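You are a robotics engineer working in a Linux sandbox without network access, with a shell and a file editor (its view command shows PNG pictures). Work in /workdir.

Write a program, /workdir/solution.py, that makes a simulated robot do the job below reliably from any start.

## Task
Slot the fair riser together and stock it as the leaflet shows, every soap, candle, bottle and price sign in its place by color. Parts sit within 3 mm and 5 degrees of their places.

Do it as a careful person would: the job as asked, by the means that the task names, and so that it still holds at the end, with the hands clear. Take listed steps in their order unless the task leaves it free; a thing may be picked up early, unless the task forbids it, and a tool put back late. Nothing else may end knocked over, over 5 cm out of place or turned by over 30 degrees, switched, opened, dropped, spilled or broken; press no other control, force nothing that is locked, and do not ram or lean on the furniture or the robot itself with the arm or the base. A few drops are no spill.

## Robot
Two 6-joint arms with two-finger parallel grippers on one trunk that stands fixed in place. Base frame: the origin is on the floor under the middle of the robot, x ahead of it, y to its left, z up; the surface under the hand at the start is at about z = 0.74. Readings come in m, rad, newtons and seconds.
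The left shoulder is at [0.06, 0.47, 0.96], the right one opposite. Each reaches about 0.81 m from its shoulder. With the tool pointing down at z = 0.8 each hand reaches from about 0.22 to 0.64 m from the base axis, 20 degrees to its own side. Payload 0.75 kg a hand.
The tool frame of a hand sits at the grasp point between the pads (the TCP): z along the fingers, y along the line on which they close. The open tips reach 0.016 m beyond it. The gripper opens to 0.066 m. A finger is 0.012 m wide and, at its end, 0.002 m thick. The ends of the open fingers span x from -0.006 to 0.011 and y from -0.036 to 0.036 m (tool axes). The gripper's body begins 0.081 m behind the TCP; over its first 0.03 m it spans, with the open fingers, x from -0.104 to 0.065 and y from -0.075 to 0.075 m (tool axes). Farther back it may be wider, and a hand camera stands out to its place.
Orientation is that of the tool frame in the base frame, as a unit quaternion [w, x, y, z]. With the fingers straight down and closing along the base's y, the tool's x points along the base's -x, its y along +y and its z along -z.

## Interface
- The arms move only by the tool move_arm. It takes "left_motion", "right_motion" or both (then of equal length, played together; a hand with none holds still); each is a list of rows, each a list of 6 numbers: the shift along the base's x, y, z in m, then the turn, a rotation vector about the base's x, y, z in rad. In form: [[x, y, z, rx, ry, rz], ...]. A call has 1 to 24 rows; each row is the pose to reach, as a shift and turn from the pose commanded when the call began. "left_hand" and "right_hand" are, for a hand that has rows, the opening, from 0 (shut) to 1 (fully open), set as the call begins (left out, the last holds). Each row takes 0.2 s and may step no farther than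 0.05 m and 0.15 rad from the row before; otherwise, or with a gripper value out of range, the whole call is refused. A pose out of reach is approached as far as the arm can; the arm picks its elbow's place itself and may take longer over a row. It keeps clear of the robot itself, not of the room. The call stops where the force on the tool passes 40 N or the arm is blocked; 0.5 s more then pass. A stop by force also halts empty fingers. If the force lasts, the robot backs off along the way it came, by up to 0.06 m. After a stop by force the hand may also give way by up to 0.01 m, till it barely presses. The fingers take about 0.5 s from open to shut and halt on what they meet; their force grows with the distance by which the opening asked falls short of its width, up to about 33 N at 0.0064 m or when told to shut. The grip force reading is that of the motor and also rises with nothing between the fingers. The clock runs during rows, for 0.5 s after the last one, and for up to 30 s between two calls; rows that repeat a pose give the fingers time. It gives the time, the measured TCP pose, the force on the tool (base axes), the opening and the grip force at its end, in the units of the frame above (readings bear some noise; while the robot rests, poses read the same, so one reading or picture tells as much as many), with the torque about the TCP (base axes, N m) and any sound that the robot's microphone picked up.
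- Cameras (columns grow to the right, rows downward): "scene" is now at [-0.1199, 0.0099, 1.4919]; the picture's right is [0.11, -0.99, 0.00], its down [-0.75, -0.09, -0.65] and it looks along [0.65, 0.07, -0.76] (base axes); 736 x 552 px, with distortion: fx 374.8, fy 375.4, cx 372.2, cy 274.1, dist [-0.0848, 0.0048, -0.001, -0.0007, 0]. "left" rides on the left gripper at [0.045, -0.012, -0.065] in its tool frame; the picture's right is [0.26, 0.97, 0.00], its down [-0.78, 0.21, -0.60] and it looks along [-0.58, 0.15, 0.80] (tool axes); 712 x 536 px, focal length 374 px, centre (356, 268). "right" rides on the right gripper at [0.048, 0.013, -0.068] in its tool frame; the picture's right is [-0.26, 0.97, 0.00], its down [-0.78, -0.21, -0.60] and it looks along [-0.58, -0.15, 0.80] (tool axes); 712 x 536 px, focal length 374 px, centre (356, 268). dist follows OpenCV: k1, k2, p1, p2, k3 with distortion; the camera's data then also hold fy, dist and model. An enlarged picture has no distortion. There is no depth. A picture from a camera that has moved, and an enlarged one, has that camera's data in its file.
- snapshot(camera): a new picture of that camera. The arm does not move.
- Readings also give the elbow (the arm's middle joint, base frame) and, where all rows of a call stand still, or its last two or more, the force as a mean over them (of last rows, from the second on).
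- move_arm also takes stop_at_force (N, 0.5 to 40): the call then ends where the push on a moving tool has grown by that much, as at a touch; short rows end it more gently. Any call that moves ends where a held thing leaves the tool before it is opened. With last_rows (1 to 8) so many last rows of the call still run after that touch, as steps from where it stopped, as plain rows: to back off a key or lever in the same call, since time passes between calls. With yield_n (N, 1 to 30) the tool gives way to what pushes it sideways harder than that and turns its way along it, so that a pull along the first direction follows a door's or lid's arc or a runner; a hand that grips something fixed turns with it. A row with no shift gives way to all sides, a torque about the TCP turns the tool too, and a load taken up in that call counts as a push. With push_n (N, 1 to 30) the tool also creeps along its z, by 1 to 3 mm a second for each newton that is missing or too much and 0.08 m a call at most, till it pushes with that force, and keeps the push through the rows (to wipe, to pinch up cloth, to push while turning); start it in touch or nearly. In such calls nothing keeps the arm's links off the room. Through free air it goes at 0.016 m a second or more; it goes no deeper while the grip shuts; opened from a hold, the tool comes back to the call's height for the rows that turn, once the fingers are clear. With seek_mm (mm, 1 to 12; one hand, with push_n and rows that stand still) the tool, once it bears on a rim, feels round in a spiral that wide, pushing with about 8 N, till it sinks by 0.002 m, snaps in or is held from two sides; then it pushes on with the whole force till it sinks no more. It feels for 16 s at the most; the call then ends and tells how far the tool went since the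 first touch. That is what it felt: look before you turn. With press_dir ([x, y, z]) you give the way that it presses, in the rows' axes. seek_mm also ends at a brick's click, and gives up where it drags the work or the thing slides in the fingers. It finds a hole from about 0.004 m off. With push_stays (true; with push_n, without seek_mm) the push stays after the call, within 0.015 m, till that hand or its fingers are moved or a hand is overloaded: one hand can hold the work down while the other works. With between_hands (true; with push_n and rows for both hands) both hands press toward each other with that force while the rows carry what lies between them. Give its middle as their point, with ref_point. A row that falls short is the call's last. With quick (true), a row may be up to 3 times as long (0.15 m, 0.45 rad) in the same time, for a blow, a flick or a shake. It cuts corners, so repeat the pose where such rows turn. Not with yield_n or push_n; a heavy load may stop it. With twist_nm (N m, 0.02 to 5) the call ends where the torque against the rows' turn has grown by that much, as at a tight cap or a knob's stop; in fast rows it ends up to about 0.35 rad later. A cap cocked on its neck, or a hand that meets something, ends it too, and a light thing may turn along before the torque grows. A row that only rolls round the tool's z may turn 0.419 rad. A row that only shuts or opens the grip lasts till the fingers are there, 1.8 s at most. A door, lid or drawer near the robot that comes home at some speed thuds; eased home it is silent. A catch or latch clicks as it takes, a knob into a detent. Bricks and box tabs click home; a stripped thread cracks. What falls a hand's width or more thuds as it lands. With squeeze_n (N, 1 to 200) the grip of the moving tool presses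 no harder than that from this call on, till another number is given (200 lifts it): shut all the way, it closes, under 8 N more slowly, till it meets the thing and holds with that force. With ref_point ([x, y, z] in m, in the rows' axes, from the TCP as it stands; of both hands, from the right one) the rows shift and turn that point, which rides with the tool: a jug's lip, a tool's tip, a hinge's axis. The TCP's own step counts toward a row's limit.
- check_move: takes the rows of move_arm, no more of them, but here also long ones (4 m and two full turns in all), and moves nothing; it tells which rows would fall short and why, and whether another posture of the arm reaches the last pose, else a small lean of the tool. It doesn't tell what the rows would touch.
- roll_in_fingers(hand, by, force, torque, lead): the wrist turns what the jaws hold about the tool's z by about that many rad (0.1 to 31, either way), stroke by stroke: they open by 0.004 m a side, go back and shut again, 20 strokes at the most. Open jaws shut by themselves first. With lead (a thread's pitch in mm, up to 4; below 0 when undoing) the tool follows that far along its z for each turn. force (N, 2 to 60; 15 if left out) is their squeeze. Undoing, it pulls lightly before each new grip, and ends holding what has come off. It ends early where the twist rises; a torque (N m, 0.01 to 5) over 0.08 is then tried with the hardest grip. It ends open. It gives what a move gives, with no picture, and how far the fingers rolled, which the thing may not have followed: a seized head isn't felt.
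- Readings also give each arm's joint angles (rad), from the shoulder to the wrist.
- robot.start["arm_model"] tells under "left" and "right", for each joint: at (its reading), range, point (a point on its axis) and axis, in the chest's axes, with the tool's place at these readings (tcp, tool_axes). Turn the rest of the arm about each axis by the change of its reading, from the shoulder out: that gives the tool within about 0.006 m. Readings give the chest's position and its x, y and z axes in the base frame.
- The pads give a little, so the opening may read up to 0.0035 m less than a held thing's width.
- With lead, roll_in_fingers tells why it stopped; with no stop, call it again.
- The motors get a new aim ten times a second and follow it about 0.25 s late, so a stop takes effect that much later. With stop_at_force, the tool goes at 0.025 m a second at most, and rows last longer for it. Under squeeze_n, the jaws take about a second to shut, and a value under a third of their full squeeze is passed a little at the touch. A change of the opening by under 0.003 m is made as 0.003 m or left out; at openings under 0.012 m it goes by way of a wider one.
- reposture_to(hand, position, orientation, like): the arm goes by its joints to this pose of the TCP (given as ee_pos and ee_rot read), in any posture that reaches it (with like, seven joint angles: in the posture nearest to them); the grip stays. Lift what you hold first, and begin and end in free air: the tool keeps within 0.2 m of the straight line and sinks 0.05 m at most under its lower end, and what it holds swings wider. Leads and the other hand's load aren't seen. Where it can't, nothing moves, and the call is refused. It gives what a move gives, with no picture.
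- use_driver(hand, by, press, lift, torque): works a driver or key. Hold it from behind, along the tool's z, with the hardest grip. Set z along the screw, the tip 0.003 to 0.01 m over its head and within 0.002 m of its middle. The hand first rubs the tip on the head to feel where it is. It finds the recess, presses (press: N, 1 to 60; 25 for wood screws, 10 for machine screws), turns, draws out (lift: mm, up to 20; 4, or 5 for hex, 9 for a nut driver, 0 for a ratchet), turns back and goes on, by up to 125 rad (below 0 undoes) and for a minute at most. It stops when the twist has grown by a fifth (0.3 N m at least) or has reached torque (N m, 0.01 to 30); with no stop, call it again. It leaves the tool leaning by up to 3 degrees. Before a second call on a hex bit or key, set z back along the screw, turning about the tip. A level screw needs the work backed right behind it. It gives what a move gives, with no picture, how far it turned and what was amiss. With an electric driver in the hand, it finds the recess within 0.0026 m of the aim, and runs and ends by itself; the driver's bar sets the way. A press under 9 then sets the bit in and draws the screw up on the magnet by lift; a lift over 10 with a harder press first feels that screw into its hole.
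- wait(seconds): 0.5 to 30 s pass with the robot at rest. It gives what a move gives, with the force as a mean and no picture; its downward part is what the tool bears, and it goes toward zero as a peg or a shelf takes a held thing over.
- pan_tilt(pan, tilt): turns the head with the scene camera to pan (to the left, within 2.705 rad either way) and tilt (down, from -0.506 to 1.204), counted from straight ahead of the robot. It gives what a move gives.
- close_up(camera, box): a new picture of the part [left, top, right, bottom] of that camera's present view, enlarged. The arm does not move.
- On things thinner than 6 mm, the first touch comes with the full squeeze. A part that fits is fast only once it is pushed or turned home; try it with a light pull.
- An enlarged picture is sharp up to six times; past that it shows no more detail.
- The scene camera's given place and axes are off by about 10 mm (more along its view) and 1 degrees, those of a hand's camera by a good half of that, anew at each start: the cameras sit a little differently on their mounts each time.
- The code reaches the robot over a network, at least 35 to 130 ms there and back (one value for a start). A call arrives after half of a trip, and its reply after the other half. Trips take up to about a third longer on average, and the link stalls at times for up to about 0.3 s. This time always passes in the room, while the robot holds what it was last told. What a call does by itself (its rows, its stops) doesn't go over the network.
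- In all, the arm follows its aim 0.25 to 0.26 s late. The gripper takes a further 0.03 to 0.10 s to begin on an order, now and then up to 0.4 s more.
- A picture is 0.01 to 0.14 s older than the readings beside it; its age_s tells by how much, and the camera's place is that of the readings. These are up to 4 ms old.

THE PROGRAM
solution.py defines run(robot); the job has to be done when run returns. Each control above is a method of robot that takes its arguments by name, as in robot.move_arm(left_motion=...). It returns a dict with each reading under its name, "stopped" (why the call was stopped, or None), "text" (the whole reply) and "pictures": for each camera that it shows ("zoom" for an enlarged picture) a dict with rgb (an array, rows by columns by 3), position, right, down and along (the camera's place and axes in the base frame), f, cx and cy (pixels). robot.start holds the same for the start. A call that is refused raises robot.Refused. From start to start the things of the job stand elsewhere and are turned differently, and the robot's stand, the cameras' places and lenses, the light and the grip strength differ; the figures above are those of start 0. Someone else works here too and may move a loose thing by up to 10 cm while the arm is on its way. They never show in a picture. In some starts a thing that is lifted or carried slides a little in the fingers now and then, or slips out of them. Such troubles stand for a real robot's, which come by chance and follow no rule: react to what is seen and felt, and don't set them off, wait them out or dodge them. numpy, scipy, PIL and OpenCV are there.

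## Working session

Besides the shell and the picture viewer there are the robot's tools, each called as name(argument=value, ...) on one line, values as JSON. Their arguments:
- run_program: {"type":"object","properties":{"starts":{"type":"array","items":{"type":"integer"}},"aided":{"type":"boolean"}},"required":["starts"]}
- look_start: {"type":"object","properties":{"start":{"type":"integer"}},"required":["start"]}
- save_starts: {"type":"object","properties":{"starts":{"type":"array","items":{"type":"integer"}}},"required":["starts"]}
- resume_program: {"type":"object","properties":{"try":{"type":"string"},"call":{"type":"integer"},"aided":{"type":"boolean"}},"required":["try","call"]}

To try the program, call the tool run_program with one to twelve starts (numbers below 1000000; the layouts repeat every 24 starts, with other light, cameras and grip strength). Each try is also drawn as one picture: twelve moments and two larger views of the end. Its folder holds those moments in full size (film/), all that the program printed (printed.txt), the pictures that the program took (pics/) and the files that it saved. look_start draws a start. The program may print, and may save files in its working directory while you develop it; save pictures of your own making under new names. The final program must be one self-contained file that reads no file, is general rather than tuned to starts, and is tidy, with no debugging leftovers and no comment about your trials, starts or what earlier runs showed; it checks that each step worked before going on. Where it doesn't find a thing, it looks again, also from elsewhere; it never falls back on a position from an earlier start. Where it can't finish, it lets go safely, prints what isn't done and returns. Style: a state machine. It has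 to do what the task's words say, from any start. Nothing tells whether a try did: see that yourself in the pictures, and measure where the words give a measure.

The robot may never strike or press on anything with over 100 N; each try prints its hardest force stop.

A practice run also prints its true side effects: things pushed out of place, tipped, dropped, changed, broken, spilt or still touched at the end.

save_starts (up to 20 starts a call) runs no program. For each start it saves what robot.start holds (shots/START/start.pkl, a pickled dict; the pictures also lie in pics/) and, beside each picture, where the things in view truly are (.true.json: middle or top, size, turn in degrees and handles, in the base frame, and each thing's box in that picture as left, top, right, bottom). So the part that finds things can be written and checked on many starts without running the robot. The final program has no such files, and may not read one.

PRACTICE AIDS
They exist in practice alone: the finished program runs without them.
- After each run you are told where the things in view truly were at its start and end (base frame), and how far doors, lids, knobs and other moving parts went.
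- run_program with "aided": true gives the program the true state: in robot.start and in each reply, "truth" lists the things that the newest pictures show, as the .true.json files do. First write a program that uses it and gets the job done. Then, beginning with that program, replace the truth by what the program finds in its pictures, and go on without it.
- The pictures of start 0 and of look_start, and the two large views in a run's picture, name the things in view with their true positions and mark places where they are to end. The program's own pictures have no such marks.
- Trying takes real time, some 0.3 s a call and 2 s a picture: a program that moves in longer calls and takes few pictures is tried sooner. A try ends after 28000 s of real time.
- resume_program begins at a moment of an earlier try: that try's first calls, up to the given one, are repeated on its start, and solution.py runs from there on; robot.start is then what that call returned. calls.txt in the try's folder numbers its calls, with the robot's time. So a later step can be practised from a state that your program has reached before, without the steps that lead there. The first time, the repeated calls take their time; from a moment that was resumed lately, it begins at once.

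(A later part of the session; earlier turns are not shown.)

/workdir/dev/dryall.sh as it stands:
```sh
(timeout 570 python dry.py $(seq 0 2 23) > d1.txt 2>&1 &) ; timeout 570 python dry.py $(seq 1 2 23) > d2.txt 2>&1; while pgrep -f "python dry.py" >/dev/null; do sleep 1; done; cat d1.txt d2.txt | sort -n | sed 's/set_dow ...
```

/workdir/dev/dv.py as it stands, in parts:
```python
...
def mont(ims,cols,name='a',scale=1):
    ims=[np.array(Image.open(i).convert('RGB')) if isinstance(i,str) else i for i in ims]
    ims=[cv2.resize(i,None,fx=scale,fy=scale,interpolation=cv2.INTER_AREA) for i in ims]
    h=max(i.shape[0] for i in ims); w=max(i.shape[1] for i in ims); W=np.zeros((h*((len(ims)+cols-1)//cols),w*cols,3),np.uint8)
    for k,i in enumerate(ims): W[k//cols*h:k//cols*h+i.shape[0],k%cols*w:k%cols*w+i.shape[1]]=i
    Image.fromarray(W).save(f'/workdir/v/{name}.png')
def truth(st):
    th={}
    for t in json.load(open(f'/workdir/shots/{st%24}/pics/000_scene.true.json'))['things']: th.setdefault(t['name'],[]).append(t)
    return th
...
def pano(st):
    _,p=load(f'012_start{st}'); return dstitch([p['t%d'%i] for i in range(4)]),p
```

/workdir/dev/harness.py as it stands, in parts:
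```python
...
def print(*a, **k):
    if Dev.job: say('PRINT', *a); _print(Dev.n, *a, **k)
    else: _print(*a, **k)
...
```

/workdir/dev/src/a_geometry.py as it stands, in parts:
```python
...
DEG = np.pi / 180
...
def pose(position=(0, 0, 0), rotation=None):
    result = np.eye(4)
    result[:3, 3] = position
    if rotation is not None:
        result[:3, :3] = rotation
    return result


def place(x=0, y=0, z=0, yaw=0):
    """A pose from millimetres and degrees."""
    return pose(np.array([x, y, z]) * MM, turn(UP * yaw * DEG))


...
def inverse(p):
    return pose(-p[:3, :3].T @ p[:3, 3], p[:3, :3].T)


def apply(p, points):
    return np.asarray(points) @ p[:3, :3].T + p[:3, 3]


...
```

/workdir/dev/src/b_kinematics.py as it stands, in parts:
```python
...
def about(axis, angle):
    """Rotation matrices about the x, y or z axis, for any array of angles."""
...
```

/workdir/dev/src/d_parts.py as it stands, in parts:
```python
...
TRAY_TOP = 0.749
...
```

```bash
cd /workdir/dev; cat src/d_parts.py; cat dry.py p4.py
```

```text
# ---------------------------------------------------------------- the kit and the workplace

TRAY_TOP = 0.749
POCKETS_X, POCKET_FLOOR, SIGN_X, SIGN_FLOOR = (-95, -31.8, 31.4), 7, 96, 3
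STEPS = {"soap": (-63, 42), "candle": (1, 78), "bottle": (65, 114)}
COLOURS = {"soap": ("pink", "green", "purple"), "candle": ("yellow", "red", "teal"),
           "bottle": ("blue", "white", "orange")}
SIGN_COLOURS = {"bottle": "blue", "candle": "yellow", "soap": "pink"}
RACK_SLOTS = [place(x, y) for x, y in ((-35, -190), (-35, -224), (-32, -260), (-32, -297))]
HOLDER_SLOTS = [place(x, -355, 2, -90) for x in (-187, -151, -115)]
LETTERING = np.random.default_rng(0).uniform((-96, -30, 14), (-78, 30, 14), (400, 3)) * MM
HALF_TURNS = np.array([np.eye(4), place(yaw=180)])


def bench_shape():
    """The tray with its rack and sign holder, on the mat and the table."""
    shape = Shape()
    shape.block(-205, 134.5, -439.5, 439.5, -9, 0)
    shape.solid(-235, 570, -599, 602, -38, -9)
    shape.block(-201, -101.5, -383, -327, 0, 9.5)
    for x in (-85, 15):
        shape.block(x - 8, x + 8, -314, -175, 0, 20)
        shape.patch("walnut", (x - 6, x + 6, -220, -195, 20, 20), UP)
    shape.patch("walnut", (-195, -105, -382, -377, 10, 10), UP)
    shape.patch("mat", (150, 235, -120, 100, -9, -9), UP)
    shape.patch("mat", (-200, 130, 445, 465, -9, -9), UP)
    return shape


def room_shape():
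    """The outlines of the table and the mat, and what stands round them: leaflet, cloth, door and walls."""
    shape = Shape()
    shape.rim(-235, 570, -598.5, 602.5, -9, hollow=False)
    shape.rim(-214.8, 244.3, -129.6, 470, -8.5, hollow=False)
    shape.solids.append(Solid([(x, y, z) for x, z in ((170, -9), (370, -9), (255, 300), (285, 300))
                               for y in (142, 580)]))
    shape.solid(190, 450, -600, -390, -9, 15)
    shape.solid(-215, 700, -730, -668, -300, 1200)
    shape.solid(-160, 15, -670, -608, 240, 290)
    shape.solid(-900, 700, 645, 750, -300, 1200)
    shape.solid(-900, 700, 585, 650, 380, 800)
    shape.solid(570, 700, -730, 750, -300, 1200)
    return shape


def base_shape():
    shape = Shape()
    shape.block(-127.5, 127.5, -155, 155, 0, 14)
    shape.coat("cherry")
    for y in (-136, 136):
        shape.rim(-73.1, 68.1, y - 4.6, y + 4.6, 14)
        shape.patch("walnut", (-65, 60, y - 2, y + 2, 14, 14), UP)
    shape.bears_things = True
    return shape


def side_shape():
    top = [-125, 36, -114.6, 23, -107.4, 36]
    for x, z in STEPS.values():
        top += [x - 32, z, x - 12, z + 12, x + 12, z]
    shape = Shape()
    shape.plate(8, top + [97.3, 225, 107.4, 203, 114.6, 225, 125], [-125, 11, -72.5, 0, 67.5, 11, 125])
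    shape.coat("sage")
    shape.set_feet(-72.5, 67.5)
    shape.pinch([(1, 0, 70), (20, 0, 62), (-20, 0, 62), (45, 0, 100), (45, 0, 80), (65, 0, 105), (85, 0, 100),
                 (111, 0, 100), (111, 0, 70), (111, 0, 40), (111, 0, 140), (-45, 0, 30), (30, 0, 25)], LEFT, 8)
    for y in (-5.5, 0, 5.5):
        shape.pinch([(111, y, 128), (111, y, 150)], AHEAD, 27.7, 1.5)
        shape.pinch([(x, y, z + 9) for x, z in STEPS.values()], AHEAD, 24, 2)
        shape.pinch([(-42, y, 21)], UP, 42, 2)
    return shape


def shelf_shape(goods):
    shape = Shape()
    shape.block(-155, 155, -29, 29, 0, 12)
    for x in (-136, 136):
        shape.rim(x - 4.6, x + 4.6, -12.6, 12.6, 12)
    shape.rim(SIGN_X - 22, SIGN_X + 22, -3.1, 3.1, 12)
    for x, colour in zip(POCKETS_X, COLOURS[goods]):
        if goods == "soap":
            shape.rim(x - 24.1, x + 24.1, -11.1, 11.1, 12)
        else:
            shape.ring(x, 0, 12, 23.35 if goods == "candle" else 19.35, (90, 180))
        shape.ring(x, 0, POCKET_FLOOR + 0.25, 8.5, (90, 90), lift=6)
        shape.patch(colour, (x - 5, x + 5, -5, 5, POCKET_FLOOR, POCKET_FLOOR), UP)
    shape.pinch([(x, 0, z) for x in (0, -15, 15, -30, 30, -45, 45, -65, 65) for z in (10, 2)], LEFT, 58)
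    shape.pinch([(x, 0, 10) for x in (-85, 85, -105, 105, -125, 125)], LEFT, 58)
    shape.pinch([(x, y, 6) for x in (0, -63, 63) for y in (-20, 20)], UP, 12, 2)
    shape.set_feet(-136, 136)
    shape.rests = (0.8, 0.07, 0.07, 0, 0, 0.06)
    shape.stands_alone = shape.bears_things = True
    return shape


def board_shape(paint, height, notch):
    """The rail or the header: a long board with two notches below."""
    shape = Shape()
    shape.plate(6, [-155, height, 155], [-155, 0, -140.6, notch, -131.4, 0, 131.4, notch, 140.6, 0, 155])
    shape.coat(paint)
    shape.set_feet(-136, 136)
    along = (0, -20, 20, -40, 40, -70, 70)
    shape.pinch([(x, 0, z) for x in along for z in (height + 1, height - 7, 9)], LEFT, 6)
    shape.pinch([(x, y, height / 2) for x in along for y in (0, 6.5)], UP, height, 1)
    shape.symmetries = HALF_TURNS
    return shape


def sign_shape(colour):
    shape = Shape()
    shape.plate(5, [-21, 40, 21], [-21, 0, 21], 0.7)
    shape.coat(colour)
    shape.set_feet(-21, 21)
    shape.pinch([(x, 0, z) for x in (0, -13, 13) for z in (32, 20, 8)], LEFT, 5)
    shape.pinch([(0, y, z) for y in (0, 7) for z in (31, 22)], AHEAD, 42, 0.7)
    shape.pinch([(0, 0, 20), (0, 7, 20)], UP, 40, 0.7)
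    shape.symmetries = HALF_TURNS
    return shape


def soap_shape(colour):
    shape = Shape()
    shape.block(-23, 23, -10, 10, 0, 42, chamfer=1)
    shape.coat(colour, lambda x, y, z: abs(z - 21) > 7)
    shape.set_feet(-23, 23)
    upside_down = pose([0, 0, 0.042], about(0, np.pi))
    shape.symmetries = np.concatenate([HALF_TURNS, HALF_TURNS @ upside_down])
    shape.pinch([(0, 0, 21), (0, 0, 30), (-9, 0, 30), (9, 0, 30)], LEFT, 20)
    shape.pinch([(0, 0, 21), (0, 0, 30)], AHEAD, 46, 0.2)
    shape.pinch([(0, 0, 21)], UP, 42, 0.2)
    shape.stands_alone = True
    return shape


def candle_shape(colour):
    shape = Shape()
    shape.lathe([(0, 0, False), (21.2, 0, False), (22, 0.8, False), (22.1, 23.5, True), (22.1, 33.4, True),
                 (21.5, 34, False), (16, 34, True), (0, 34, False)])
    shape.drum((22.5, 0), (22.5, 34))
    shape.coat(colour, lambda x, y, z: (z < 21) | (np.hypot(x, y) < 13))
    shape.coat("tin", lambda x, y, z: (z > 33.9) & (np.hypot(x, y) > 16.5))
    shape.pinch([(0, 0, 17), (0, 0, 24)], LEFT, 44.4)
    shape.pinch([(0, 0, 17), (0, 10, 17)], UP, 34, 0.5)
    shape.stands_alone = True
    return shape


def bottle_shape(colour):
    shape = Shape()
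    shape.lathe([(0, 0, False), (16.5, 0, False), (18, 1.5, False), (18, 41.5, False), (16, 45.5, False),
                 (13, 48.5, False), (11.9, 52, True), (12.5, 61.6, True), (0, 61.6, False)])
    shape.drum((18.4, 0), (18.4, 42), (13, 49))
    shape.drum((12.3, 49), (12.7, 61.6))
    shape.coat(colour, lambda x, y, z: z < 47)
    shape.pinch([(0, 0, 33), (0, 0, 24), (0, 0, 11)], LEFT, 36)
    shape.rests = (0.6, 0.1, 0.1, 0.1, 0.1, 0)
    shape.stands_alone = True
    return shape


def hand_shape(side):
    """The gripper's body, its two cameras and the wrist, in the tool frame."""
    shape = Shape()
    shape.solid(-22, 22, -75, 75, -104, -81)
    shape.solid(-31, 31, -40, 40, -104, -81)
    shape.solid(-42, 14, -19, 19, -140, -104)
    shape.solid(-75, -40, -19, 19, -141, -120)
    shape.solid(-116, -68, -24, 24, -143, -102)
    shape.solid(31, 67, -17 + 12 * MIRROR[side], 17 + 12 * MIRROR[side], -102, -75)
    shape.drum((35, -200), (35, -140))
    return shape


def finger_shape(sign):
    """The finger on the tool's +y or -y side when shut, with the edges that the hand's camera sees."""
    shape = Shape()
    shape.solids.append(Solid([(x, sign * y, z) for z, x0, x1, y0, y1 in FINGER_SECTIONS
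                               for x in (x0, x1) for y in (y0, y1)]))
    tip, heel, back = (7.97, 0.47, 16), (-1.92, 0.26, 15.65), (8.04, 2.27, 16)
    for a, b in ((back, (14.4, 15.29, -15)), (heel, (-16.14, 4.14, -25)), (tip, heel), (tip, (13.9, 3.82, -15))):
        shape.line(np.multiply(a, (1, sign, 1)), np.multiply(b, (1, sign, 1)), AHEAD, -UP)
    return shape


def bare_shape(*bounds):
    shape = Shape()
    for each in bounds:
        shape.solid(*each)
    return shape


def hand_spheres(side):
    """Spheres that fill the hand: x, y, z, radius, and the share of the opening by which each moves along y."""
    rows = [(x, y, -92.5, 15, 0) for x in (-10, 10) for y in np.linspace(-62, 62, 7)]
    rows += [(x, y, -92.5, 15, 0) for x in (-19, 19) for y in (-27, 0, 27)]
    rows += [(x, y, -122, 24, 0) for x in (-98, -86) for y in (-7, 7)]
    rows += [(x, y + 12 * MIRROR[side], -88, 16, 0) for x in (43, 54) for y in (-4, 4)]
    rows += [(-14, 0, -122, 27, 0), (-55, 0, -130, 20, 0), (0, 0, -165, 40, 0), (0, 0, -200, 42, 0)]
    for z in (15, 10, 4, -4, -15, -27, -41, -56, -70):
        x0, x1, y0, y1 = (np.interp(z, FINGER_SECTIONS[:, 0], column) for column in FINGER_SECTIONS.T[1:])
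        r = (y1 - y0) / 2
        rows += [(x, sign * (y0 + r), z, r, sign / 2) for x in np.linspace(x0 + r, x1 - r, 3) for sign in (-1, 1)]
    return np.array(rows) * (MM, MM, MM, MM, 1)


FINGER_SECTIONS = np.array([(-81, -21, 21, 9, 28), (-50, -27, 27, 7, 28), (-35, -21, 20, 5.5, 24),
                            (-15, -13, 14.4, 3.6, 15.3), (16, -2, 8, 0.3, 2.3)])
HANDS = {side: hand_shape(side) for side in MIRROR}
HAND_SPHERES = {side: hand_spheres(side) for side in MIRROR}
FINGERS = {sign: finger_shape(sign) for sign in (-1, 1)}
FOREARM_SHAPE = bare_shape((-22, 22, -22, 22, -30, 200), (-45, 45, -45, 45, 180, 325), (-40, 40, -40, 40, -40, 70))
FOREARM_SPHERES = np.array([(60, 40), (100, 30), (135, 30), (170, 30), (220, 55), (290, 55)]) * MM
UPPER_ARM_SHAPE = bare_shape((-70, 25, -30, 30, -60, 310))
DECK = Body("deck", bare_shape((-300, 182, -610, 610, 500, 834)), np.eye(4))
# the state machine on true layouts, without robot or pictures
from dv import *
from p4 import layout
import dv
G=dv.__dict__
rng=np.random.default_rng(1); LOG=[]; T=[0]
def sync(a):
    a.pose=a.tool_at(a.q)
    if a.load: a.load.move_to(a.pose@a.grip)
def follow(self,path,pace=0.9,rest=1,learning=0):
    q=self.q
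    for g in path: T[0]+=0.2*self.rows_needed(q,g,pace); q=g
    T[0]+=0.7+0.2*rest; self.q=q+rng.normal(0,0.002,6); sync(self)
def nudge(self,s): self.q=self.joints_for(shifted(self.pose,s)); sync(self); T[0]+=1.3
def opening(self,o): self.opening=min(o,FULL_OPENING) if o>0 else JOB[0].hold.widths[0]-0.0004; T[0]+=1.3
def jump(self,q): self.q=q; self.adrift=False; sync(self)
Arm.follow,Arm.nudge,Arm.set_opening,Arm.jump=follow,nudge,opening,jump
Rig.view=lambda *a,**k: 1
def observe(self,views,loose=(),*a,**k):
    for arm in self.rig.arms:
        if arm.load in loose: arm.load.pose=twist(np.r_[rng.normal(0,0.0003,3),rng.normal(0,0.003,3)],arm.pose[:3,3])@arm.load.pose; arm.hold(arm.load)
    return 1
Workplace.observe=observe; Workplace.panorama=lambda s:1; Workplace.seek=lambda *a,**k:None; Workplace.read_lettering=lambda *a:False; Job.lies_as_expected=lambda s:True
JOB=[None]
fp=Planner.find_path
def find_path(self,arm,goal):
    t0=time.time(); p=fp(self,arm,goal); q=np.vstack([np.linspace(a,b,20) for a,b in zip([arm.q,*p],p)])
    g=arm.gaps(q,arm.opening,self.workplace.obstacles(arm,but=arm.load),arm.load); ends=min(g[0],g[-1])
    if time.time()-t0>3 or g.min()<min(ends-0.003,0.008): LOG.append('{path %.0fs gap %.0f/%.0f}'%(time.time()-t0,g.min()*1e3,ends*1e3))
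    return p
Planner.find_path=find_path
def enter(self,state):
    n=state.__name__
    if n=='plan' and (not LOG or self.thing is not LAST[0]): LOG.append('\n  '*V+'| '+''.join(x[:2] for x in self.thing.name.split())); LAST[0]=self.thing
    r=state()
    if n=='grasp': LOG.append(self.arm.side[0].upper())
    if n in('set_down','put_away','locate','recover','report'): LOG.append(n)
    if n=='bring': LOG.append('%.0f'%self.planner.seat_costs(self.arm,self.thing,Holds([inverse(self.arm.grip)],[self.arm.width],[0])).min())
    return r if sum(self.setbacks.values())<2 else None
Job.enter=enter; LAST=[None]; V=0
G['print']=lambda *a: LOG.append('<<'+' '.join(a)+'>>')
if sys.argv[0].endswith('dry.py'):
  for st in [int(a) for a in sys.argv[1:]] or range(24):
    job=JOB[0]=layout(st); LOG.clear(); T[0]=0; t0=time.time(); job.workplace.base.seated=True
    for t in job.workplace.things:
        t.mark=1
        if t.pose is None: t.pose=job.workplace.seat_of(t); t.pose[2,3]=3; t.seated=True
    job.run(job.review); sys.stdout.write('%d sim %.0f cpu %.0f '%(st,T[0],time.time()-t0)+' '.join(LOG)+'\n'); sys.stdout.flush()
# offline feasibility of the planner on the true layouts
from dv import *
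NAMES={'base':'riser base','left side':'stepped side','right side':'stepped side','rail':'front rail','header':'header sign'}
def tname(n): return NAMES.get(n,n.replace(' sign',' price sign') if 'sign' in n else n.replace(' soap',' guest soap').replace(' candle',' travel candle'))
class Fake:
    def __init__(s,st): s.start=pickle.load(open(f'/workdir/shots/{st}/start.pkl','rb'))
def layout(st):
    job=Job(Fake(st)); w=job.workplace; th=truth(st); r=th['front rail'][0]
    w.bench.pose=w.room.pose=pose([*r['centre'][:2],TRAY_TOP],about(2,r['yaw']*DEG))@place(35,190); B=w.bench.pose
    for t in w.things:
        L=th.get(tname(t.name))
        if 'bottle' in t.name and 'shelf' not in t.name: t.pose=B@place(*{'b':(100,-345),'o':(25,-360),'w':(-60,-355)}[t.name[0]])
        elif t.name=='blue sign': t.pose=B@HOLDER_SLOTS[2]
        elif L:
            x=L[-1 if t.name=='right side' else 0]; t.pose=pose([*x['centre'][:2],x['centre'][2]-x['size'][2]/2+0.006*(x['tilt']>0)],about(2,(x['yaw']+90*(t.name=='base'))*DEG))
    if st in(7,22): w.base.pose=B
    for a in job.rig.arms: a.q=solve_joints(a.side,PARKED[a.side]); a.pose=a.tool_at(a.q)
    return job
if sys.argv[0].endswith('p4.py'):
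  for st in [int(a) for a in sys.argv[1:]] or range(24):
    job=layout(st); w=job.workplace; P=job.planner; out=[]; t0=time.time()
    for t in w.things[1:]:
        n=''.join(x[:2] for x in t.name.split())
        if t.pose is not None:
            S=P.seating_holds(t)
            try: c,a,h=P.choose_pick(t,S); out.append('%s %s%.0f'%(n,a.side[0].upper(),c))
            except Setback: out.append('%s FAIL(%s)'%(n,','.join('%.0f'%s.costs.min() for s in S.values())))
        t.pose=w.seat_of(t); t.seated=True
    print(st,w.base.pose[:2,3],'%.0fs'%(time.time()-t0),' '.join(out),flush=True)
```

```bash
cd /workdir/dev; ./dryall.sh
```

```text
bash: ./dryall.sh: Permission denied
```

```bash
cd /workdir/dev; cat src/a_geometry.py src/b_kinematics.py; cat dv.py ed.py
```

```text
"""Slots the fair riser together and stocks it as the leaflet shows."""
import itertools
from collections import Counter
from functools import cache, cached_property, partial

import cv2
import numpy as np
from scipy.sparse.csgraph import shortest_path
from scipy.spatial import ConvexHull
from scipy.spatial.distance import cdist
from scipy.spatial.transform import Rotation

MM = 0.001
DEG = np.pi / 180
AHEAD, LEFT, UP = np.eye(3)


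# ---------------------------------------------------------------- poses

def unit(v):
    v = np.asarray(v, float)
    return v / np.linalg.norm(v)


def turn(vector):
    return cv2.Rodrigues(np.asarray(vector, float).reshape(3, 1))[0]


def turn_vector(rotation):
    return Rotation.from_matrix(rotation).as_rotvec()


def nearest_rotation(matrix):
    u, _, vt = np.linalg.svd(matrix)
    return u @ vt


def pose(position=(0, 0, 0), rotation=None):
    result = np.eye(4)
    result[:3, 3] = position
    if rotation is not None:
        result[:3, :3] = rotation
    return result


def place(x=0, y=0, z=0, yaw=0):
    """A pose from millimetres and degrees."""
    return pose(np.array([x, y, z]) * MM, turn(UP * yaw * DEG))


def frame(position, z_axis, y_axis):
    z = unit(z_axis)
    y = unit(y_axis - z * (z @ y_axis))
    return pose(position, np.array([np.cross(y, z), y, z]).T)


def inverse(p):
    return pose(-p[:3, :3].T @ p[:3, 3], p[:3, :3].T)


def apply(p, points):
    return np.asarray(points) @ p[:3, :3].T + p[:3, 3]


def shifted(p, shift):
    return pose(p[:3, 3] + shift, p[:3, :3])


def twist(change, pivot):
    """The motion that shifts `pivot` by change[:3] and turns about it by change[3:]."""
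    rotation = turn(change[3:])
    return pose(pivot + change[:3] - rotation @ pivot, rotation)


def difference(a, b):
    """The shift and turn that lead from pose a to pose b."""
    return np.r_[b[:3, 3] - a[:3, 3], turn_vector(b[:3, :3] @ a[:3, :3].T)]


def between(a, b, share):
    return twist(difference(a, b) * share, a[:3, 3]) @ a


def eased(count):
    """Shares of a way, in so many steps, that start and end gently."""
    return (1 - np.cos(np.linspace(0, np.pi, count + 1)[1:])) / 2


def align(a, b):
    """The least rotation that takes direction a to direction b."""
    axis = np.cross(a, b)
    sine = np.linalg.norm(axis)
    return turn(axis / max(sine, 1e-9) * np.arctan2(sine, a @ b))


# ---------------------------------------------------------------- arm kinematics

MIRROR = {"left": -1.0, "right": 1.0}
SHOULDER = {"left": np.array([0.06, 0.47, 0.96]), "right": np.array([0.06, -0.47, 0.96])}
UPPER_ARM, ELBOW_SET, FOREARM, HAND = np.hypot(0.3, 0.06), np.arctan2(0.06, 0.3), 0.3, 0.1997
JOINT_LOW = np.array([-0.9, -1.2, 0.45, -2.3, 0.16, -2.98])
JOINT_HIGH = np.array([1.9, 1.17, 2.9, 2.3, 2.12, 2.98])


def about(axis, angle):
    """Rotation matrices about the x, y or z axis, for any array of angles."""
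    angle = np.asarray(angle, float)
    i, j = (axis + 1) % 3, (axis + 2) % 3
    result = np.zeros(angle.shape + (3, 3))
    result[..., axis, axis] = 1
    result[..., i, i] = result[..., j, j] = np.cos(angle)
    result[..., j, i] = np.sin(angle)
    result[..., i, j] = -np.sin(angle)
    return result


def chain(side, q):
    """Tool pose, joint places and joint axes for joint angles of shape (..., 6)."""
    s = MIRROR[side]
    waist = about(2, s * q[..., 0])
    fore = waist @ about(1, q[..., 1] + q[..., 2] - np.pi / 2)
    roll = fore @ about(0, s * q[..., 3])
    pitch = roll @ about(1, q[..., 4])
    elbow = SHOULDER[side] + UPPER_ARM * (waist @ about(1, q[..., 1] + ELBOW_SET))[..., 2]
    wrist = elbow + FOREARM * fore[..., 0]
    tool = np.zeros(q.shape[:-1] + (4, 4))
    tool[..., :3, :3] = pitch @ about(0, s * q[..., 5]) @ about(1, np.pi / 2)
    tool[..., :3, 3] = wrist + HAND * pitch[..., 0]
    tool[..., 3, 3] = 1
    shoulder = SHOULDER[side] + 0 * elbow
    places = np.stack([shoulder, shoulder, elbow, wrist, wrist, wrist], -2)
    axes = np.stack([s * waist[..., 2], waist[..., 1], waist[..., 1],
                     s * fore[..., 0], roll[..., 1], s * pitch[..., 0]], -2)
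    return tool, places, axes


def forward(side, q):
    return chain(side, q)[0]


def solve_joints(side, tool):
    """Joint angles for tool poses of shape (..., 4, 4); beyond reach the elbow is straight."""
    s = MIRROR[side]
    d = tool[..., :3, 3] - HAND * tool[..., :3, 2] - SHOULDER[side]
    heading = np.arctan2(d[..., 1], d[..., 0])
    bend = np.arccos(np.clip(((d * d).sum(-1) - UPPER_ARM ** 2 - FOREARM ** 2)
                             / (2 * UPPER_ARM * FOREARM), -1, 1))
    lean = (np.arctan2(np.hypot(d[..., 0], d[..., 1]), d[..., 2])
            - np.arctan2(FOREARM * np.sin(bend), UPPER_ARM + FOREARM * np.cos(bend)))
    fore = about(2, heading) @ about(1, lean + bend - np.pi / 2)
    m = fore.swapaxes(-1, -2) @ tool[..., :3, :3] @ about(1, -np.pi / 2)
    return np.stack([s * heading, lean - ELBOW_SET, bend + ELBOW_SET, s * np.arctan2(m[..., 1, 0], -m[..., 2, 0]),
                     np.arccos(np.clip(m[..., 0, 0], -1, 1)), s * np.arctan2(m[..., 0, 1], m[..., 0, 2])], -1)


def strain(q):
    """A cost that grows toward the joints' limits and is infinite beyond them."""
    room = np.minimum(q - JOINT_LOW, JOINT_HIGH - q)
    return np.where((room > 0).all(-1), 3 * np.exp(-room.clip(0) / 0.13).sum(-1) + q ** 2 @ (0, 0, 0, 0.08, 0, 0.04), np.inf)


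def joint_drag(side, q):
    """How far the soft joints sag under gravity, and half the play that friction gives them."""
    tool, places, axes = chain(side, q)
    ends = np.array([places[3]] * 3 + [tool[:3, 3]] * 3)
    lever = (np.cross(ends - places, -UP) * axes).sum(1)
    sag = lever * [0, 0.042, 0.03, 0.04, 0.012, 0]
    play = np.array([0.0023, 0, 0.006, 0.0016, 0.0033, 0.0025]) + abs(lever) * [0, 0.028, 0, 0.01, 0.006, 0]
    return sag, play
import os
os.environ.setdefault('OPENBLAS_NUM_THREADS','1')
import sys,glob,pickle,json,time
from PIL import Image
__name__='sol'; CFG={}
for f in sorted(glob.glob('/workdir/dev/src/*.py'))+(['/workdir/dev/harness.py']): exec(compile(open(f).read().split('@wrap(Rig')[0],f,'exec'))
sys.modules['sol']=types.ModuleType('sol'); sys.modules['sol'].__dict__.update(globals())
campose=camera_pose
def load(run): return pickle.load(open(f'/workdir/runs/{run}/log.pkl','rb'))
def state(run,n,at='*'): return undump(sorted(glob.glob('/workdir/runs/%s/s%04d_%s.pkl'%(run,n,at)),key=os.path.getmtime)[0])[0]
def fitcase(run,n):
    w,views,loose,a,k=undump('/workdir/runs/%s/f%04d.pkl'%(run,n))
    for v in views: v.rgb=cv2.imdecode(v.rgb,1)
    return w,views,loose,a,k
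def overlay(v,things,bodies=None,k=1,gap=3,screens=False):
    im=cv2.resize(v.rgb,None,fx=k,fy=k,interpolation=cv2.INTER_CUBIC)
    for t in things:
        i=visible_edges(v,t,things if bodies is None else bodies,gap)
        for u,kd in zip((v.project(apply(t.pose,t.shape.edges[i,0]))[0]+0.5)*k-0.5,t.shape.edge_kind[i]): cv2.circle(im,(int(round(u[0])),int(round(u[1]))),0 if k<2 else 1,(255,0,255) if kd!=INNER else (0,0,255),-1)
    for b in v.screens if screens else ():
        for s in b.shape.solids:
            u,z=v.project(apply(b.pose,s.corners))
            if z.min()>0.005: cv2.polylines(im,[cv2.convexHull((u*k).astype(np.int32))],True,(0,255,0),1)
    return im
def mont(ims,cols,name='a',scale=1):
    ims=[np.array(Image.open(i).convert('RGB')) if isinstance(i,str) else i for i in ims]
    ims=[cv2.resize(i,None,fx=scale,fy=scale,interpolation=cv2.INTER_AREA) for i in ims]
    h=max(i.shape[0] for i in ims); w=max(i.shape[1] for i in ims); W=np.zeros((h*((len(ims)+cols-1)//cols),w*cols,3),np.uint8)
    for k,i in enumerate(ims): W[k//cols*h:k//cols*h+i.shape[0],k%cols*w:k%cols*w+i.shape[1]]=i
    Image.fromarray(W).save(f'/workdir/v/{name}.png')
def truth(st):
    th={}
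    for t in json.load(open(f'/workdir/shots/{st%24}/pics/000_scene.true.json'))['things']: th.setdefault(t['name'],[]).append(t)
    return th
def dstitch(pics,f=900,size=(1560,640),aim=(0.47,0.13,0.77)):
    eye=np.array(pics[0]['position']); z=unit(np.array(aim)-eye); T=frame(eye,z,np.cross(z,-LEFT))
    K=np.array([[f,0,size[0]/2-.5],[0,f,size[1]/2-.5],[0,0,1]]); out=np.zeros((size[1],size[0],3),np.uint8)
    for p in pics:
        Kp=np.array([[p['f'],0,p['cx']-.5],[0,p['f'],p['cy']-.5],[0,0,1]]); H=Kp@campose(p)[:3,:3].T@T[:3,:3]@np.linalg.inv(K)
        cv2.warpPerspective(p['rgb'],H,size,out,cv2.INTER_LINEAR|cv2.WARP_INVERSE_MAP,cv2.BORDER_TRANSPARENT)
    return View(dict(rgb=out,f=f,cx=size[0]/2,cy=size[1]/2),T)
SURV=[1,2,5,6,7,9,12,14,17,19,22,23]
def pano(st):
    _,p=load(f'012_start{st}'); return dstitch([p['t%d'%i] for i in range(4)]),p
def sub(f,a,b,cnt=1):
    f=f if '/' in f or f in('harness.py','dry.py','dv.py') else 'src/'+f
    s=open(f).read(); assert s.count(a)>=1,(f,a); open(f,'w').write(s.replace(a,b) if cnt==0 else s.replace(a,b,cnt))
def span(f,a,b,new):
    f=f if '/' in f or f in('harness.py','dry.py','dv.py') else 'src/'+f
    s=open(f).read(); i=s.index(a); j=s.index(b,i) if b else len(s); open(f,'w').write(s[:i]+new+s[j:])
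```

```bash
cd /workdir/dev; bash dryall.sh
```

```text
0 1301 lesi R L 1 risi R 1 sosh L 0 cash L 1 bosh L s L 2 he R L 1 ra R 4 blbo R s L 0 whbo R s L 0 orbo R 1 yeca R s L 0 reca R 2 teca R 1 piso L 0 grso L 1 puso L 1 blsi R 2 yesi R 1 pisi R 0
1 1504 lesi <<plan: no way to pick up the left side>> recover locate R L 0 risi R 2 sosh L 0 cash L 0 bosh L R L 4 he R L 1 ra R 4 blbo R s L 0 whbo R s L 0 orbo R s L 0 yeca R s L 0 reca R s L 0 teca R s L 1 piso L 0 grso L 1 puso L 1 blsi R L 1 yesi R 5 pisi R 2
2 1411 lesi R L 1 risi R 3 sosh L 0 cash L 0 bosh L 1 he L 1 ra L 2 blbo R s L 0 whbo R s L 0 orbo R s L 0 yeca R s L 0 reca R s L 0 teca R s L 0 piso L 0 grso L 1 puso L 1 blsi R L 1 yesi R L 1 pisi R 2
3 1333 lesi L 2 risi R L 3 sosh L 0 cash L 0 bosh L 1 he L 1 ra L 1 blbo R s L 0 whbo R s L 0 orbo R s L 0 yeca R s L 0 reca R s L 0 teca R s L 0 piso L 0 grso L 1 puso L 1 blsi R L 1 yesi R L 1 pisi R 2
4 1382 lesi R L 1 risi R 1 sosh L 0 cash L 1 bosh L R L 2 he R L 1 ra R 5 blbo R s L 0 whbo R s L 0 orbo R 1 yeca R s L 0 reca R 2 teca R 1 piso L 0 grso L 1 puso L 1 blsi R 2 yesi R 1 pisi R 0
5 1292 lesi R L 0 risi R 1 sosh L 0 cash L 0 bosh L 0 he L 0 ra L 2 blbo R s L 0 whbo R s L 0 orbo R 1 yeca R s L 0 reca R 3 teca R 1 piso L 0 grso L 1 puso L 1 blsi R L 1 yesi R 1 pisi R 1
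6 1292 lesi R L 0 risi R 0 sosh L 0 cash L 0 bosh L 1 he R L 0 ra R 2 blbo R s L 0 whbo R 1 orbo R 0 yeca R 2 reca R 1 teca R 0 piso L 0 grso L 1 puso R 1 blsi R 0 yesi R 0 pisi R 0
7 1421 lesi L 2 risi R L 3 sosh L 0 cash L 0 bosh L 0 he L 1 ra L 2 blbo R s L 0 whbo R s L 0 orbo R s L 0 yeca R s L 0 reca R s L 0 teca R s L 0 piso L 0 grso L 1 puso L 1 blsi R L 1 yesi R L 1 pisi R 2
8 1283 lesi R L 0 risi R 0 sosh L 0 cash L 0 bosh L 0 he R L 0 ra R 2 blbo R s L 0 whbo R s L 0 orbo R 0 yeca R s L 0 reca R 1 teca R 1 piso L 0 grso L 1 puso L 1 blsi R 1 yesi R 0 pisi R 0
9 1353 lesi L 2 risi L 0 sosh L 0 cash L 0 bosh L 0 he L 1 ra L 2 blbo R s L 0 whbo L 0 orbo R s L 0 yeca R s L 0 reca R s L 0 teca R s L 0 piso L 0 grso L 1 puso L 1 blsi R L 1 yesi L 0 pisi L 0
10 1354 lesi R L 0 risi R 1 sosh L 0 cash L 0 bosh L 0 he L 0 ra L 2 blbo R s L 0 whbo R s L 0 orbo R 1 yeca R s L 0 reca R 3 teca R 1 piso L 0 grso L 1 puso L 1 blsi R L 1 yesi R 1 pisi R 1
11 1134 lesi L 1 risi R 2 sosh L 0 cash L 0 bosh L 0 he L 0 ra L 2 blbo R s L 0 whbo L 0 orbo R 4 yeca R s L 0 reca R s L 0 teca R 4 piso L 0 grso L 0 puso L 1 blsi R L 2 yesi R 2 pisi R 1
12 1359 lesi L 2 risi R L 0 sosh L 0 cash L 0 bosh L 1 he L 1 ra L 2 blbo R s L 0 whbo R s L 0 orbo R s L 0 yeca R s L 0 reca R s L 0 teca R s L 0 piso L 0 grso L 1 puso L 1 blsi R L 1 yesi R L 1 pisi R 2
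13 1369 lesi L 2 risi R L 0 sosh L 0 cash L 0 bosh L s L 0 he L 1 ra L 2 blbo R s L 0 whbo R s L 0 orbo R s L 0 yeca R s L 0 reca R s L 0 teca R s L 0 piso L 0 grso L 1 puso L 1 blsi R L 1 yesi R L 1 pisi R 2
14 1362 lesi R L 0 risi R 1 sosh L 0 cash L 0 bosh L 1 he L 0 ra L 2 blbo R s L 0 whbo R s L 0 orbo R 2 yeca R s L 0 reca R s L 0 teca R 1 piso L 0 grso L 1 puso L 1 blsi R L 1 yesi R 1 pisi R 1
15 1433 lesi R L 1 risi R 1 sosh L 0 cash L 0 bosh L 1 he R L 1 ra R 2 blbo R s L 0 whbo R s L 0 orbo R 4 yeca R s L 0 reca R s L 0 teca R 2 piso L 0 grso L 1 puso L 1 blsi R L 1 yesi R 2 pisi R 1
16 1265 lesi R L 0 risi R 1 sosh L 0 cash L 0 bosh L s L 1 he L 0 ra L 2 blbo R s L 0 whbo R s L 0 orbo R 2 yeca R s L 0 reca R s L 0 teca R 1 piso L 1 grso L 1 puso L 1 blsi R L 1 yesi R 1 pisi R 1
17 294 lesi R L 0 risi R 0 sosh L 0 cash <<plan: no way to pick up the candle shelf>> recover locate <<plan: no way to pick up the candle shelf>> recover
18 1342 lesi R L 0 risi R 1 sosh L 0 cash L 0 bosh L 1 he L 0 ra L 2 blbo R s L 0 whbo R s L 0 orbo R 1 yeca R s L 0 reca R 3 teca R 1 piso L 0 grso L 1 puso L 1 blsi R L 1 yesi R 1 pisi R 0
19 1349 lesi R L 0 risi R 1 sosh L 0 cash L 0 bosh L 0 he L 0 ra L 2 blbo R s L 0 whbo R s L 0 orbo R 1 yeca R s L 0 reca R 3 teca R 1 piso L 0 grso L 0 puso L 1 blsi R L 1 yesi R 1 pisi R 1
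20 1277 lesi L 2 risi R L 4 sosh L 0 cash L 0 bosh L 0 he L 1 ra L 2 blbo R s L 0 whbo R s L 0 orbo R s L 0 yeca R s L 0 reca R s L 0 teca R s L 0 piso L 1 grso L 1 puso L 1 blsi R L 1 yesi R L 1 pisi R 2
21 1361 lesi R L 1 risi R 0 sosh L 0 cash L 0 bosh L 0 he R L 0 ra R 2 blbo R s L 0 whbo R s L 0 orbo R 0 yeca R s L 0 reca R 1 teca R 1 piso L 0 grso L 1 puso L 1 blsi R 1 yesi R 0 pisi R 0
22 1252 lesi R L 0 risi R 1 sosh L 0 cash L 0 bosh L 0 he L 0 ra L 2 blbo R s L 0 whbo R s L 0 orbo R 2 yeca R s L 0 reca R 3 teca R 1 piso L 0 grso L 0 puso L 1 blsi R L 1 yesi R 1 pisi R 1
23 1308 lesi R L 1 risi R 1 sosh L 0 cash L 0 bosh L 0 he L 0 ra L 2 blbo R s L 0 whbo R s L 0 orbo R 1 yeca R s L 0 reca R 3 teca R 1 piso L 0 grso L 1 puso L 1 blsi R L 1 yesi R 1 pisi R 1
```

```bash
cd /workdir/dev; cat src/c_shapes.py
```

```text
# ---------------------------------------------------------------- shapes

SHARP, OUTLINE, INNER = range(3)


def corners(x0, x1, y0, y1, z0, z1):
    return np.array(list(itertools.product((x0, x1), (y0, y1), (z0, z1))), float)


class Solid:
    """A convex body, given by its corners in millimetres."""

    def __init__(self, points):
        self.corners = np.asarray(points, float) * MM
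        self.hull = ConvexHull(self.corners)
        self.planes = np.unique(self.hull.equations.round(7), axis=0)
        self.low, self.high = self.corners.min(0), self.corners.max(0)

    def distance(self, points):
        return (self.planes[:, :3] @ points.T + self.planes[:, 3:]).max(0)

    def crossed(self, eye, rays):
        """Which of the segments from `eye` to `eye + rays` pass through the body."""
        speed = self.planes[:, :3] @ rays.T
        when = -(self.planes[:, :3] @ eye + self.planes[:, 3])[:, None] / np.where(speed == 0, 1e-12, speed)
        return np.where(speed < 0, when, 0).max(0) < np.where(speed >= 0, when, 1).min(0)

    def grid(self, spacing):
        """Points all over the faces, about `spacing` apart."""
        points = []
        for triangle in self.corners[self.hull.simplices]:
            n = int(2 * np.ptp(triangle, axis=0).max() / spacing) + 1
            i, j = np.triu_indices(n + 1)
            points.append(np.c_[i, j - i, n - j] / n @ triangle)
        points = np.vstack(points)
        points = points[np.argsort(-np.linalg.norm(points - self.corners.mean(0), axis=1), kind="stable")]
        size = self.high - self.low
        return points[np.unique(np.rint((points - self.low) / size * np.ceil(size / spacing)), axis=0, return_index=True)[1]]

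    def sprinkle(self, count):
        """Random points on the faces, with their normals."""
        random, triangles = np.random.default_rng(count), self.corners[self.hull.simplices]
        areas = np.linalg.norm(np.cross(*(triangles[:, 1:] - triangles[:, :1]).swapaxes(0, 1)), axis=1)
        chosen = random.choice(len(areas), count, p=areas / areas.sum())
        return np.einsum("ni,nij->nj", random.dirichlet((1, 1, 1), count), triangles[chosen]), self.hull.equations[chosen, :3]


class Shape:
    """What is known of a kind of thing: its edges, paint, solids and grips. Built in millimetres."""

    EDGE_STEP = 1.2

    def __init__(self):
        self.solids = []
        self.edges = np.zeros((0, 5, 3))
        self.edge_kind = np.zeros(0, int)
        self.edge_trust = np.zeros(0)
        self.skin = {}
        self.symmetries = np.eye(4)[None]
        self.pinches = []
        self.feet = np.zeros((1, 3))
        self.rests = (0.6, 0.12, 0.12, 0.05, 0.05, 0.06)
        self.stands_alone = self.bears_things = False

    def add_edge(self, points, tangents, n1, n2, kind, trust=1.0, lift=0):
        """Edge samples: place, tangent, the two faces' normals and a probe just off the body."""
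        probe = points + 1.2 * (n1 + n2) + lift * UP
        rows = np.stack(np.broadcast_arrays(points * MM, tangents, n1, n2, probe * MM), 1)
        self.edges = np.concatenate([self.edges, rows])
        self.edge_kind = np.r_[self.edge_kind, [kind] * len(rows)]
        self.edge_trust = np.r_[self.edge_trust, [trust] * len(rows)]

    def line(self, a, b, n1, n2, chamfer=0):
        a, b = np.array(a, float), np.array(b, float)
        length = np.linalg.norm(b - a)
        count = max(1, int((length - 2 * chamfer - 1) / self.EDGE_STEP))
        along = (b - a) / length
        points = (a + b) / 2 + np.outer((np.arange(count) - (count - 1) / 2) * self.EDGE_STEP, along)
        trust = min(1, np.sqrt(30 / length))
        if not chamfer:
            return self.add_edge(points, along, n1, n2, SHARP, trust)
        bevel = unit(n1 + n2)
        self.add_edge(points - chamfer * n2, along, n1, bevel, OUTLINE, trust)
        self.add_edge(points - chamfer * n1, along, bevel, n2, OUTLINE, trust)
        self.add_edge(points - chamfer / 2 * (n1 + n2), along, n1, n2, INNER, trust / 4)

    def ring(self, x, y, z, radius, slopes, kind=SHARP, lift=0):
        """A level circle; slopes are the faces' normals, in degrees above the outward direction."""
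        angle = np.linspace(0, 2 * np.pi, int(2 * np.pi * radius / self.EDGE_STEP), endpoint=False)
        out = np.c_[np.cos(angle), np.sin(angle), 0 * angle]
        n1, n2 = (out * np.cos(s * DEG) + UP * np.sin(s * DEG) for s in slopes)
        self.add_edge([x, y, z] + radius * out, np.cross(UP, out), n1, n2, kind, lift=lift)

    def rim(self, x0, x1, y0, y1, z, hollow=True):
        """The rim of an oblong hole, or the outline of a flat patch."""
        ends = np.array([(x0, y0, z), (x1, y0, z), (x1, y1, z), (x0, y1, z)], float)
        for a, b in zip(ends, np.roll(ends, -1, 0)):
            self.line(a, b, UP, np.cross(UP, unit(b - a)) if hollow else UP)

    def solid(self, *bounds):
        self.solids.append(Solid(corners(*bounds)))

    def block(self, *bounds, chamfer=0):
        self.solid(*bounds)
        ends, axes = np.reshape(bounds, (3, 2)), np.eye(3)
        for i, j, k in ((0, 1, 2), (1, 2, 0), (2, 0, 1)):
            for s, t in itertools.product((0, 1), repeat=2):
                base = axes[j] * ends[j, s] + axes[k] * ends[k, t]
                self.line(base + axes[i] * ends[i, 0], base + axes[i] * ends[i, 1],
                          axes[j] * (2 * s - 1), axes[k] * (2 * t - 1), chamfer)

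    def plate(self, thickness, top, bottom, chamfer=0.6):
        """An upright plate in the xz plane; top and bottom are steps: x, z, x, z, ..., x."""
        def steps(profile):
            return [np.array([profile[i + 2 * k], 0, profile[i + 1]], float)
                    for i in range(0, len(profile) - 1, 2) for k in (0, 1)]
        outline = steps(top) + steps(bottom)[::-1]
        half = LEFT * thickness / 2
        for a, b, c in zip(outline, outline[1:] + outline[:1], outline[2:] + outline[:2]):
            out, out_next = np.cross(unit(b - a), LEFT), np.cross(unit(c - b), LEFT)
            for sign in (-1, 1):
                self.line(a + sign * half, b + sign * half, sign * LEFT, out, chamfer)
            if out_next @ (b - a) > 0:
                self.line(b - half, b + half, out, out_next, chamfer)
        self.rests = (0.3, 0.35, 0.35, 0, 0, 0)
        breaks = sorted(set(top[::2] + bottom[::2]))
        for x0, x1 in zip(breaks, breaks[1:]):
            z0, z1 = (p[1::2][np.searchsorted(p[::2], (x0 + x1) / 2) - 1] for p in (bottom, top))
            self.solid(x0, x1, -thickness / 2, thickness / 2, z0, z1)

    def lathe(self, profile):
        """A round body from (radius, z, whether a line shows there), listed from the foot up."""
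        slopes = [np.arctan2(r0 - r1, z1 - z0) for (r0, z0, _), (r1, z1, _) in zip(profile, profile[1:])]
        for i, ((r0, z0, _), (r1, z1, lined)) in enumerate(zip(profile, profile[1:])):
            if i + 1 < len(slopes):
                self.ring(0, 0, z1, r1, np.array(slopes[i:i + 2]) / DEG, SHARP if lined else OUTLINE)
            if z1 - z0 > 2:
                share = np.linspace(0, 1, int((z1 - z0) / self.EDGE_STEP) + 2)[1:-1, None]
                for angle in np.arange(0, 360, 7.5) * DEG:
                    a, b = (about(2, angle) @ [r, 0, z] for r, z in ((r0, z0), (r1, z1)))
                    n1, n2 = (about(2, angle + d * DEG) @ [np.cos(slopes[i]), 0, np.sin(slopes[i])]
                              for d in (-3.75, 3.75))
                    self.add_edge(a + share * (b - a), unit(b - a), n1, n2, OUTLINE)
        self.symmetries = np.array([place(yaw=yaw) for yaw in range(0, 360, 15)])

    def drum(self, *levels):
        """A round solid from (radius, z) pairs."""
        angles = (np.arange(12) + 0.5) * np.pi / 6
        self.solids.append(Solid([(r * np.cos(a), r * np.sin(a), z) for a in angles for r, z in levels]))

    def patch(self, paint, bounds, normal):
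        """Paints a small flat area."""
        low, high = np.reshape(bounds, (3, 2)).T
        points = (low + np.random.default_rng(0).random((12, 3)) * (high - low)) * MM
        self.add_skin(paint, points, np.tile(normal, (12, 1)))

    def coat(self, paint, where=lambda x, y, z: x == x):
        """Paints the solids, or the part of them that `where` picks."""
        for solid in self.solids:
            points, normals = solid.sprinkle(int(300 * solid.hull.area / sum(s.hull.area for s in self.solids)))
            points = points + 0.15 * (solid.corners.mean(0) - points) * (1 - abs(normals))
            picked = where(*(points / MM).T)
            self.add_skin(paint, points[picked], normals[picked])

    def add_skin(self, paint, points, normals):
        self.skin[paint] = np.concatenate([self.skin.get(paint, np.zeros((0, 2, 3))),
                                           np.stack([points, normals], 1)])

    def set_feet(self, x0, x1):
        """The two ends of what has to be in line with the seat."""
        self.feet = np.outer((x0, x1), AHEAD) * MM

    def pinch(self, places, axis, width, cost=0.0):
        """Places where the fingertips can close on the thing along an axis."""
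        self.pinches += [(np.array(p) * MM, axis, width * MM, cost) for p in places]

    @cached_property
    def corners(self):
        return np.vstack([solid.corners for solid in self.solids])

    @cached_property
    def box(self):
        return corners(*np.c_[self.corners.min(0), self.corners.max(0)].ravel())

    @cached_property
    def centre(self):
        return np.average([s.corners.mean(0) for s in self.solids], 0, [s.hull.volume for s in self.solids])

    @cached_property
    def radius(self):
        return np.linalg.norm(self.corners - self.centre, axis=1).max()

    @cached_property
    def probes(self):
        """Points on the surface, for checking its distance from other things."""
        return np.vstack([solid.grid(20 * MM) for solid in self.solids])


class Body:
    """A shape at a pose; `doubt` is the covariance of that pose about the shape's centre."""

    def __init__(self, name, shape, body_pose=None):
        self.name, self.shape, self.pose = name, shape, body_pose
        self.doubt = doubt(1, 0.5)

    @property
    def centre(self):
        return apply(self.pose, self.shape.centre)

    @property
    def box(self):
        return apply(self.pose, self.shape.box)

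    def move_to(self, new_pose):
        both = np.kron(np.eye(2), new_pose[:3, :3] @ self.pose[:3, :3].T)
        self.pose, self.doubt = new_pose, both @ self.doubt @ both.T


def doubt(shift, tilt):
    """A pose covariance from spreads in millimetres and degrees, one for all axes or one each."""
    return np.diag(np.r_[np.ones(3) * shift * MM, np.ones(3) * tilt * DEG] ** 2 + 1e-12)


def clearance(points, margins, bodies, enough=0.02):
    """For each row of points, its least distance from the bodies beyond the points' margins."""
    flat = np.ascontiguousarray(points.reshape(-1, 3).T)
    margins = np.broadcast_to(margins, points.shape[:-1]).ravel()
    gaps, reach = np.full(len(margins), enough), margins + enough
    lows, highs = flat - reach, flat + reach
    lowest, highest = lows.min(1, initial=9), highs.max(1, initial=-9)
    for body in bodies:
        box = body.box
        if (box.max(0) < lowest).any() or (box.min(0) > highest).any():
            continue
        near = np.nonzero(((lows < box.max(0)[:, None]) & (highs > box.min(0)[:, None])).all(0))[0]
        local = apply(inverse(body.pose), flat[:, near].T).T
        low, high = local - reach[near], local + reach[near]
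        for solid in body.shape.solids if len(near) else ():
            close = ((low < solid.high[:, None]) & (high > solid.low[:, None])).all(0)
            if close.any():
                index = near[close]
                gaps[index] = np.minimum(gaps[index], solid.distance(local[:, close].T) - margins[index])
    return gaps.reshape(points.shape[:-1]).min(-1)
```

```bash
cd /workdir/dev; ls /workdir | head -30; python - <<'E'
from dv import *
for st in (7,22):
    th=truth(st); r=th['front rail'][0]; B=pose([*r['centre'][:2],TRAY_TOP],about(2,r['yaw']*DEG))@place(35,190)
    print(st,B[:3,3].round(3),round(r['yaw'],1))
    for n,L in th.items():
        for x in L: print('   ',n,(apply(inverse(B),x['centre'])*1e3).round(0),x['yaw'],x.get('tilt'))
ims=[pano(st)[0].rgb for st in (7,22)]; mont(ims,1,scale=0.8)
E
```

```text
dev
pics
runs
shots
solution.py
start0
v
7 [0.5  0.2  0.75] 0.0
    riser base [ 15. -12.   7.] 90.0 0
    stepped side [ -32. -260.  112.] 0.0 0
    stepped side [ -32. -297.  112.] 0.0 0
    front rail [ -35. -190.   13.] 0.0 0
    header sign [ -35. -224.   28.] 0.0 0
    soap shelf [-35. 298.   6.] 0.0 0
    pink guest soap [-175.  -85.   21.] -90.0 0
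    green guest soap [-202.   76.   21.] 121.0 0
    purple guest soap [-175.    0.   21.] -90.0 0
    pink price sign [-151. -355.   22.] -90.0 0
    candle shelf [ 18. 471.   4.] -44.0 3
    yellow travel candle [  71. -498.    8.] 102.0 0
    red travel candle [ 110. -426.   17.] -177.0 0
    teal travel candle [ -84. -496.    8.] 128.0 0
    yellow price sign [-187. -355.   22.] -90.0 0
    bottle shelf [-35. 210.   6.] 0.0 0
22 [0.45 0.15 0.75] 0.0
    riser base [132. -11.   7.] -174.0 0
    stepped side [ -32. -260.  112.] 0.0 0
    stepped side [ -32. -297.  112.] 0.0 0
    front rail [ -35. -190.   13.] 0.0 0
    header sign [ -35. -224.   28.] 0.0 0
    soap shelf [-35. 298.   6.] 0.0 0
    pink guest soap [-140.  -71.   21.] 108.0 0
    green guest soap [-179.  139.   21.] -86.0 0
    purple guest soap [-170.   22.   21.] 173.0 0
    pink price sign [-151. -355.   22.] -90.0 0
    candle shelf [-67. 446.   5.] -2.0 13
    yellow travel candle [ -29. -458.   13.] -174.0 15
    red travel candle [ 108. -482.    8.] -162.0 0
    teal travel candle [-115. -419.   17.] 88.0 0
    yellow price sign [-187. -355.   22.] -90.0 0
    bottle shelf [-35. 210.   6.] 0.0 0
```

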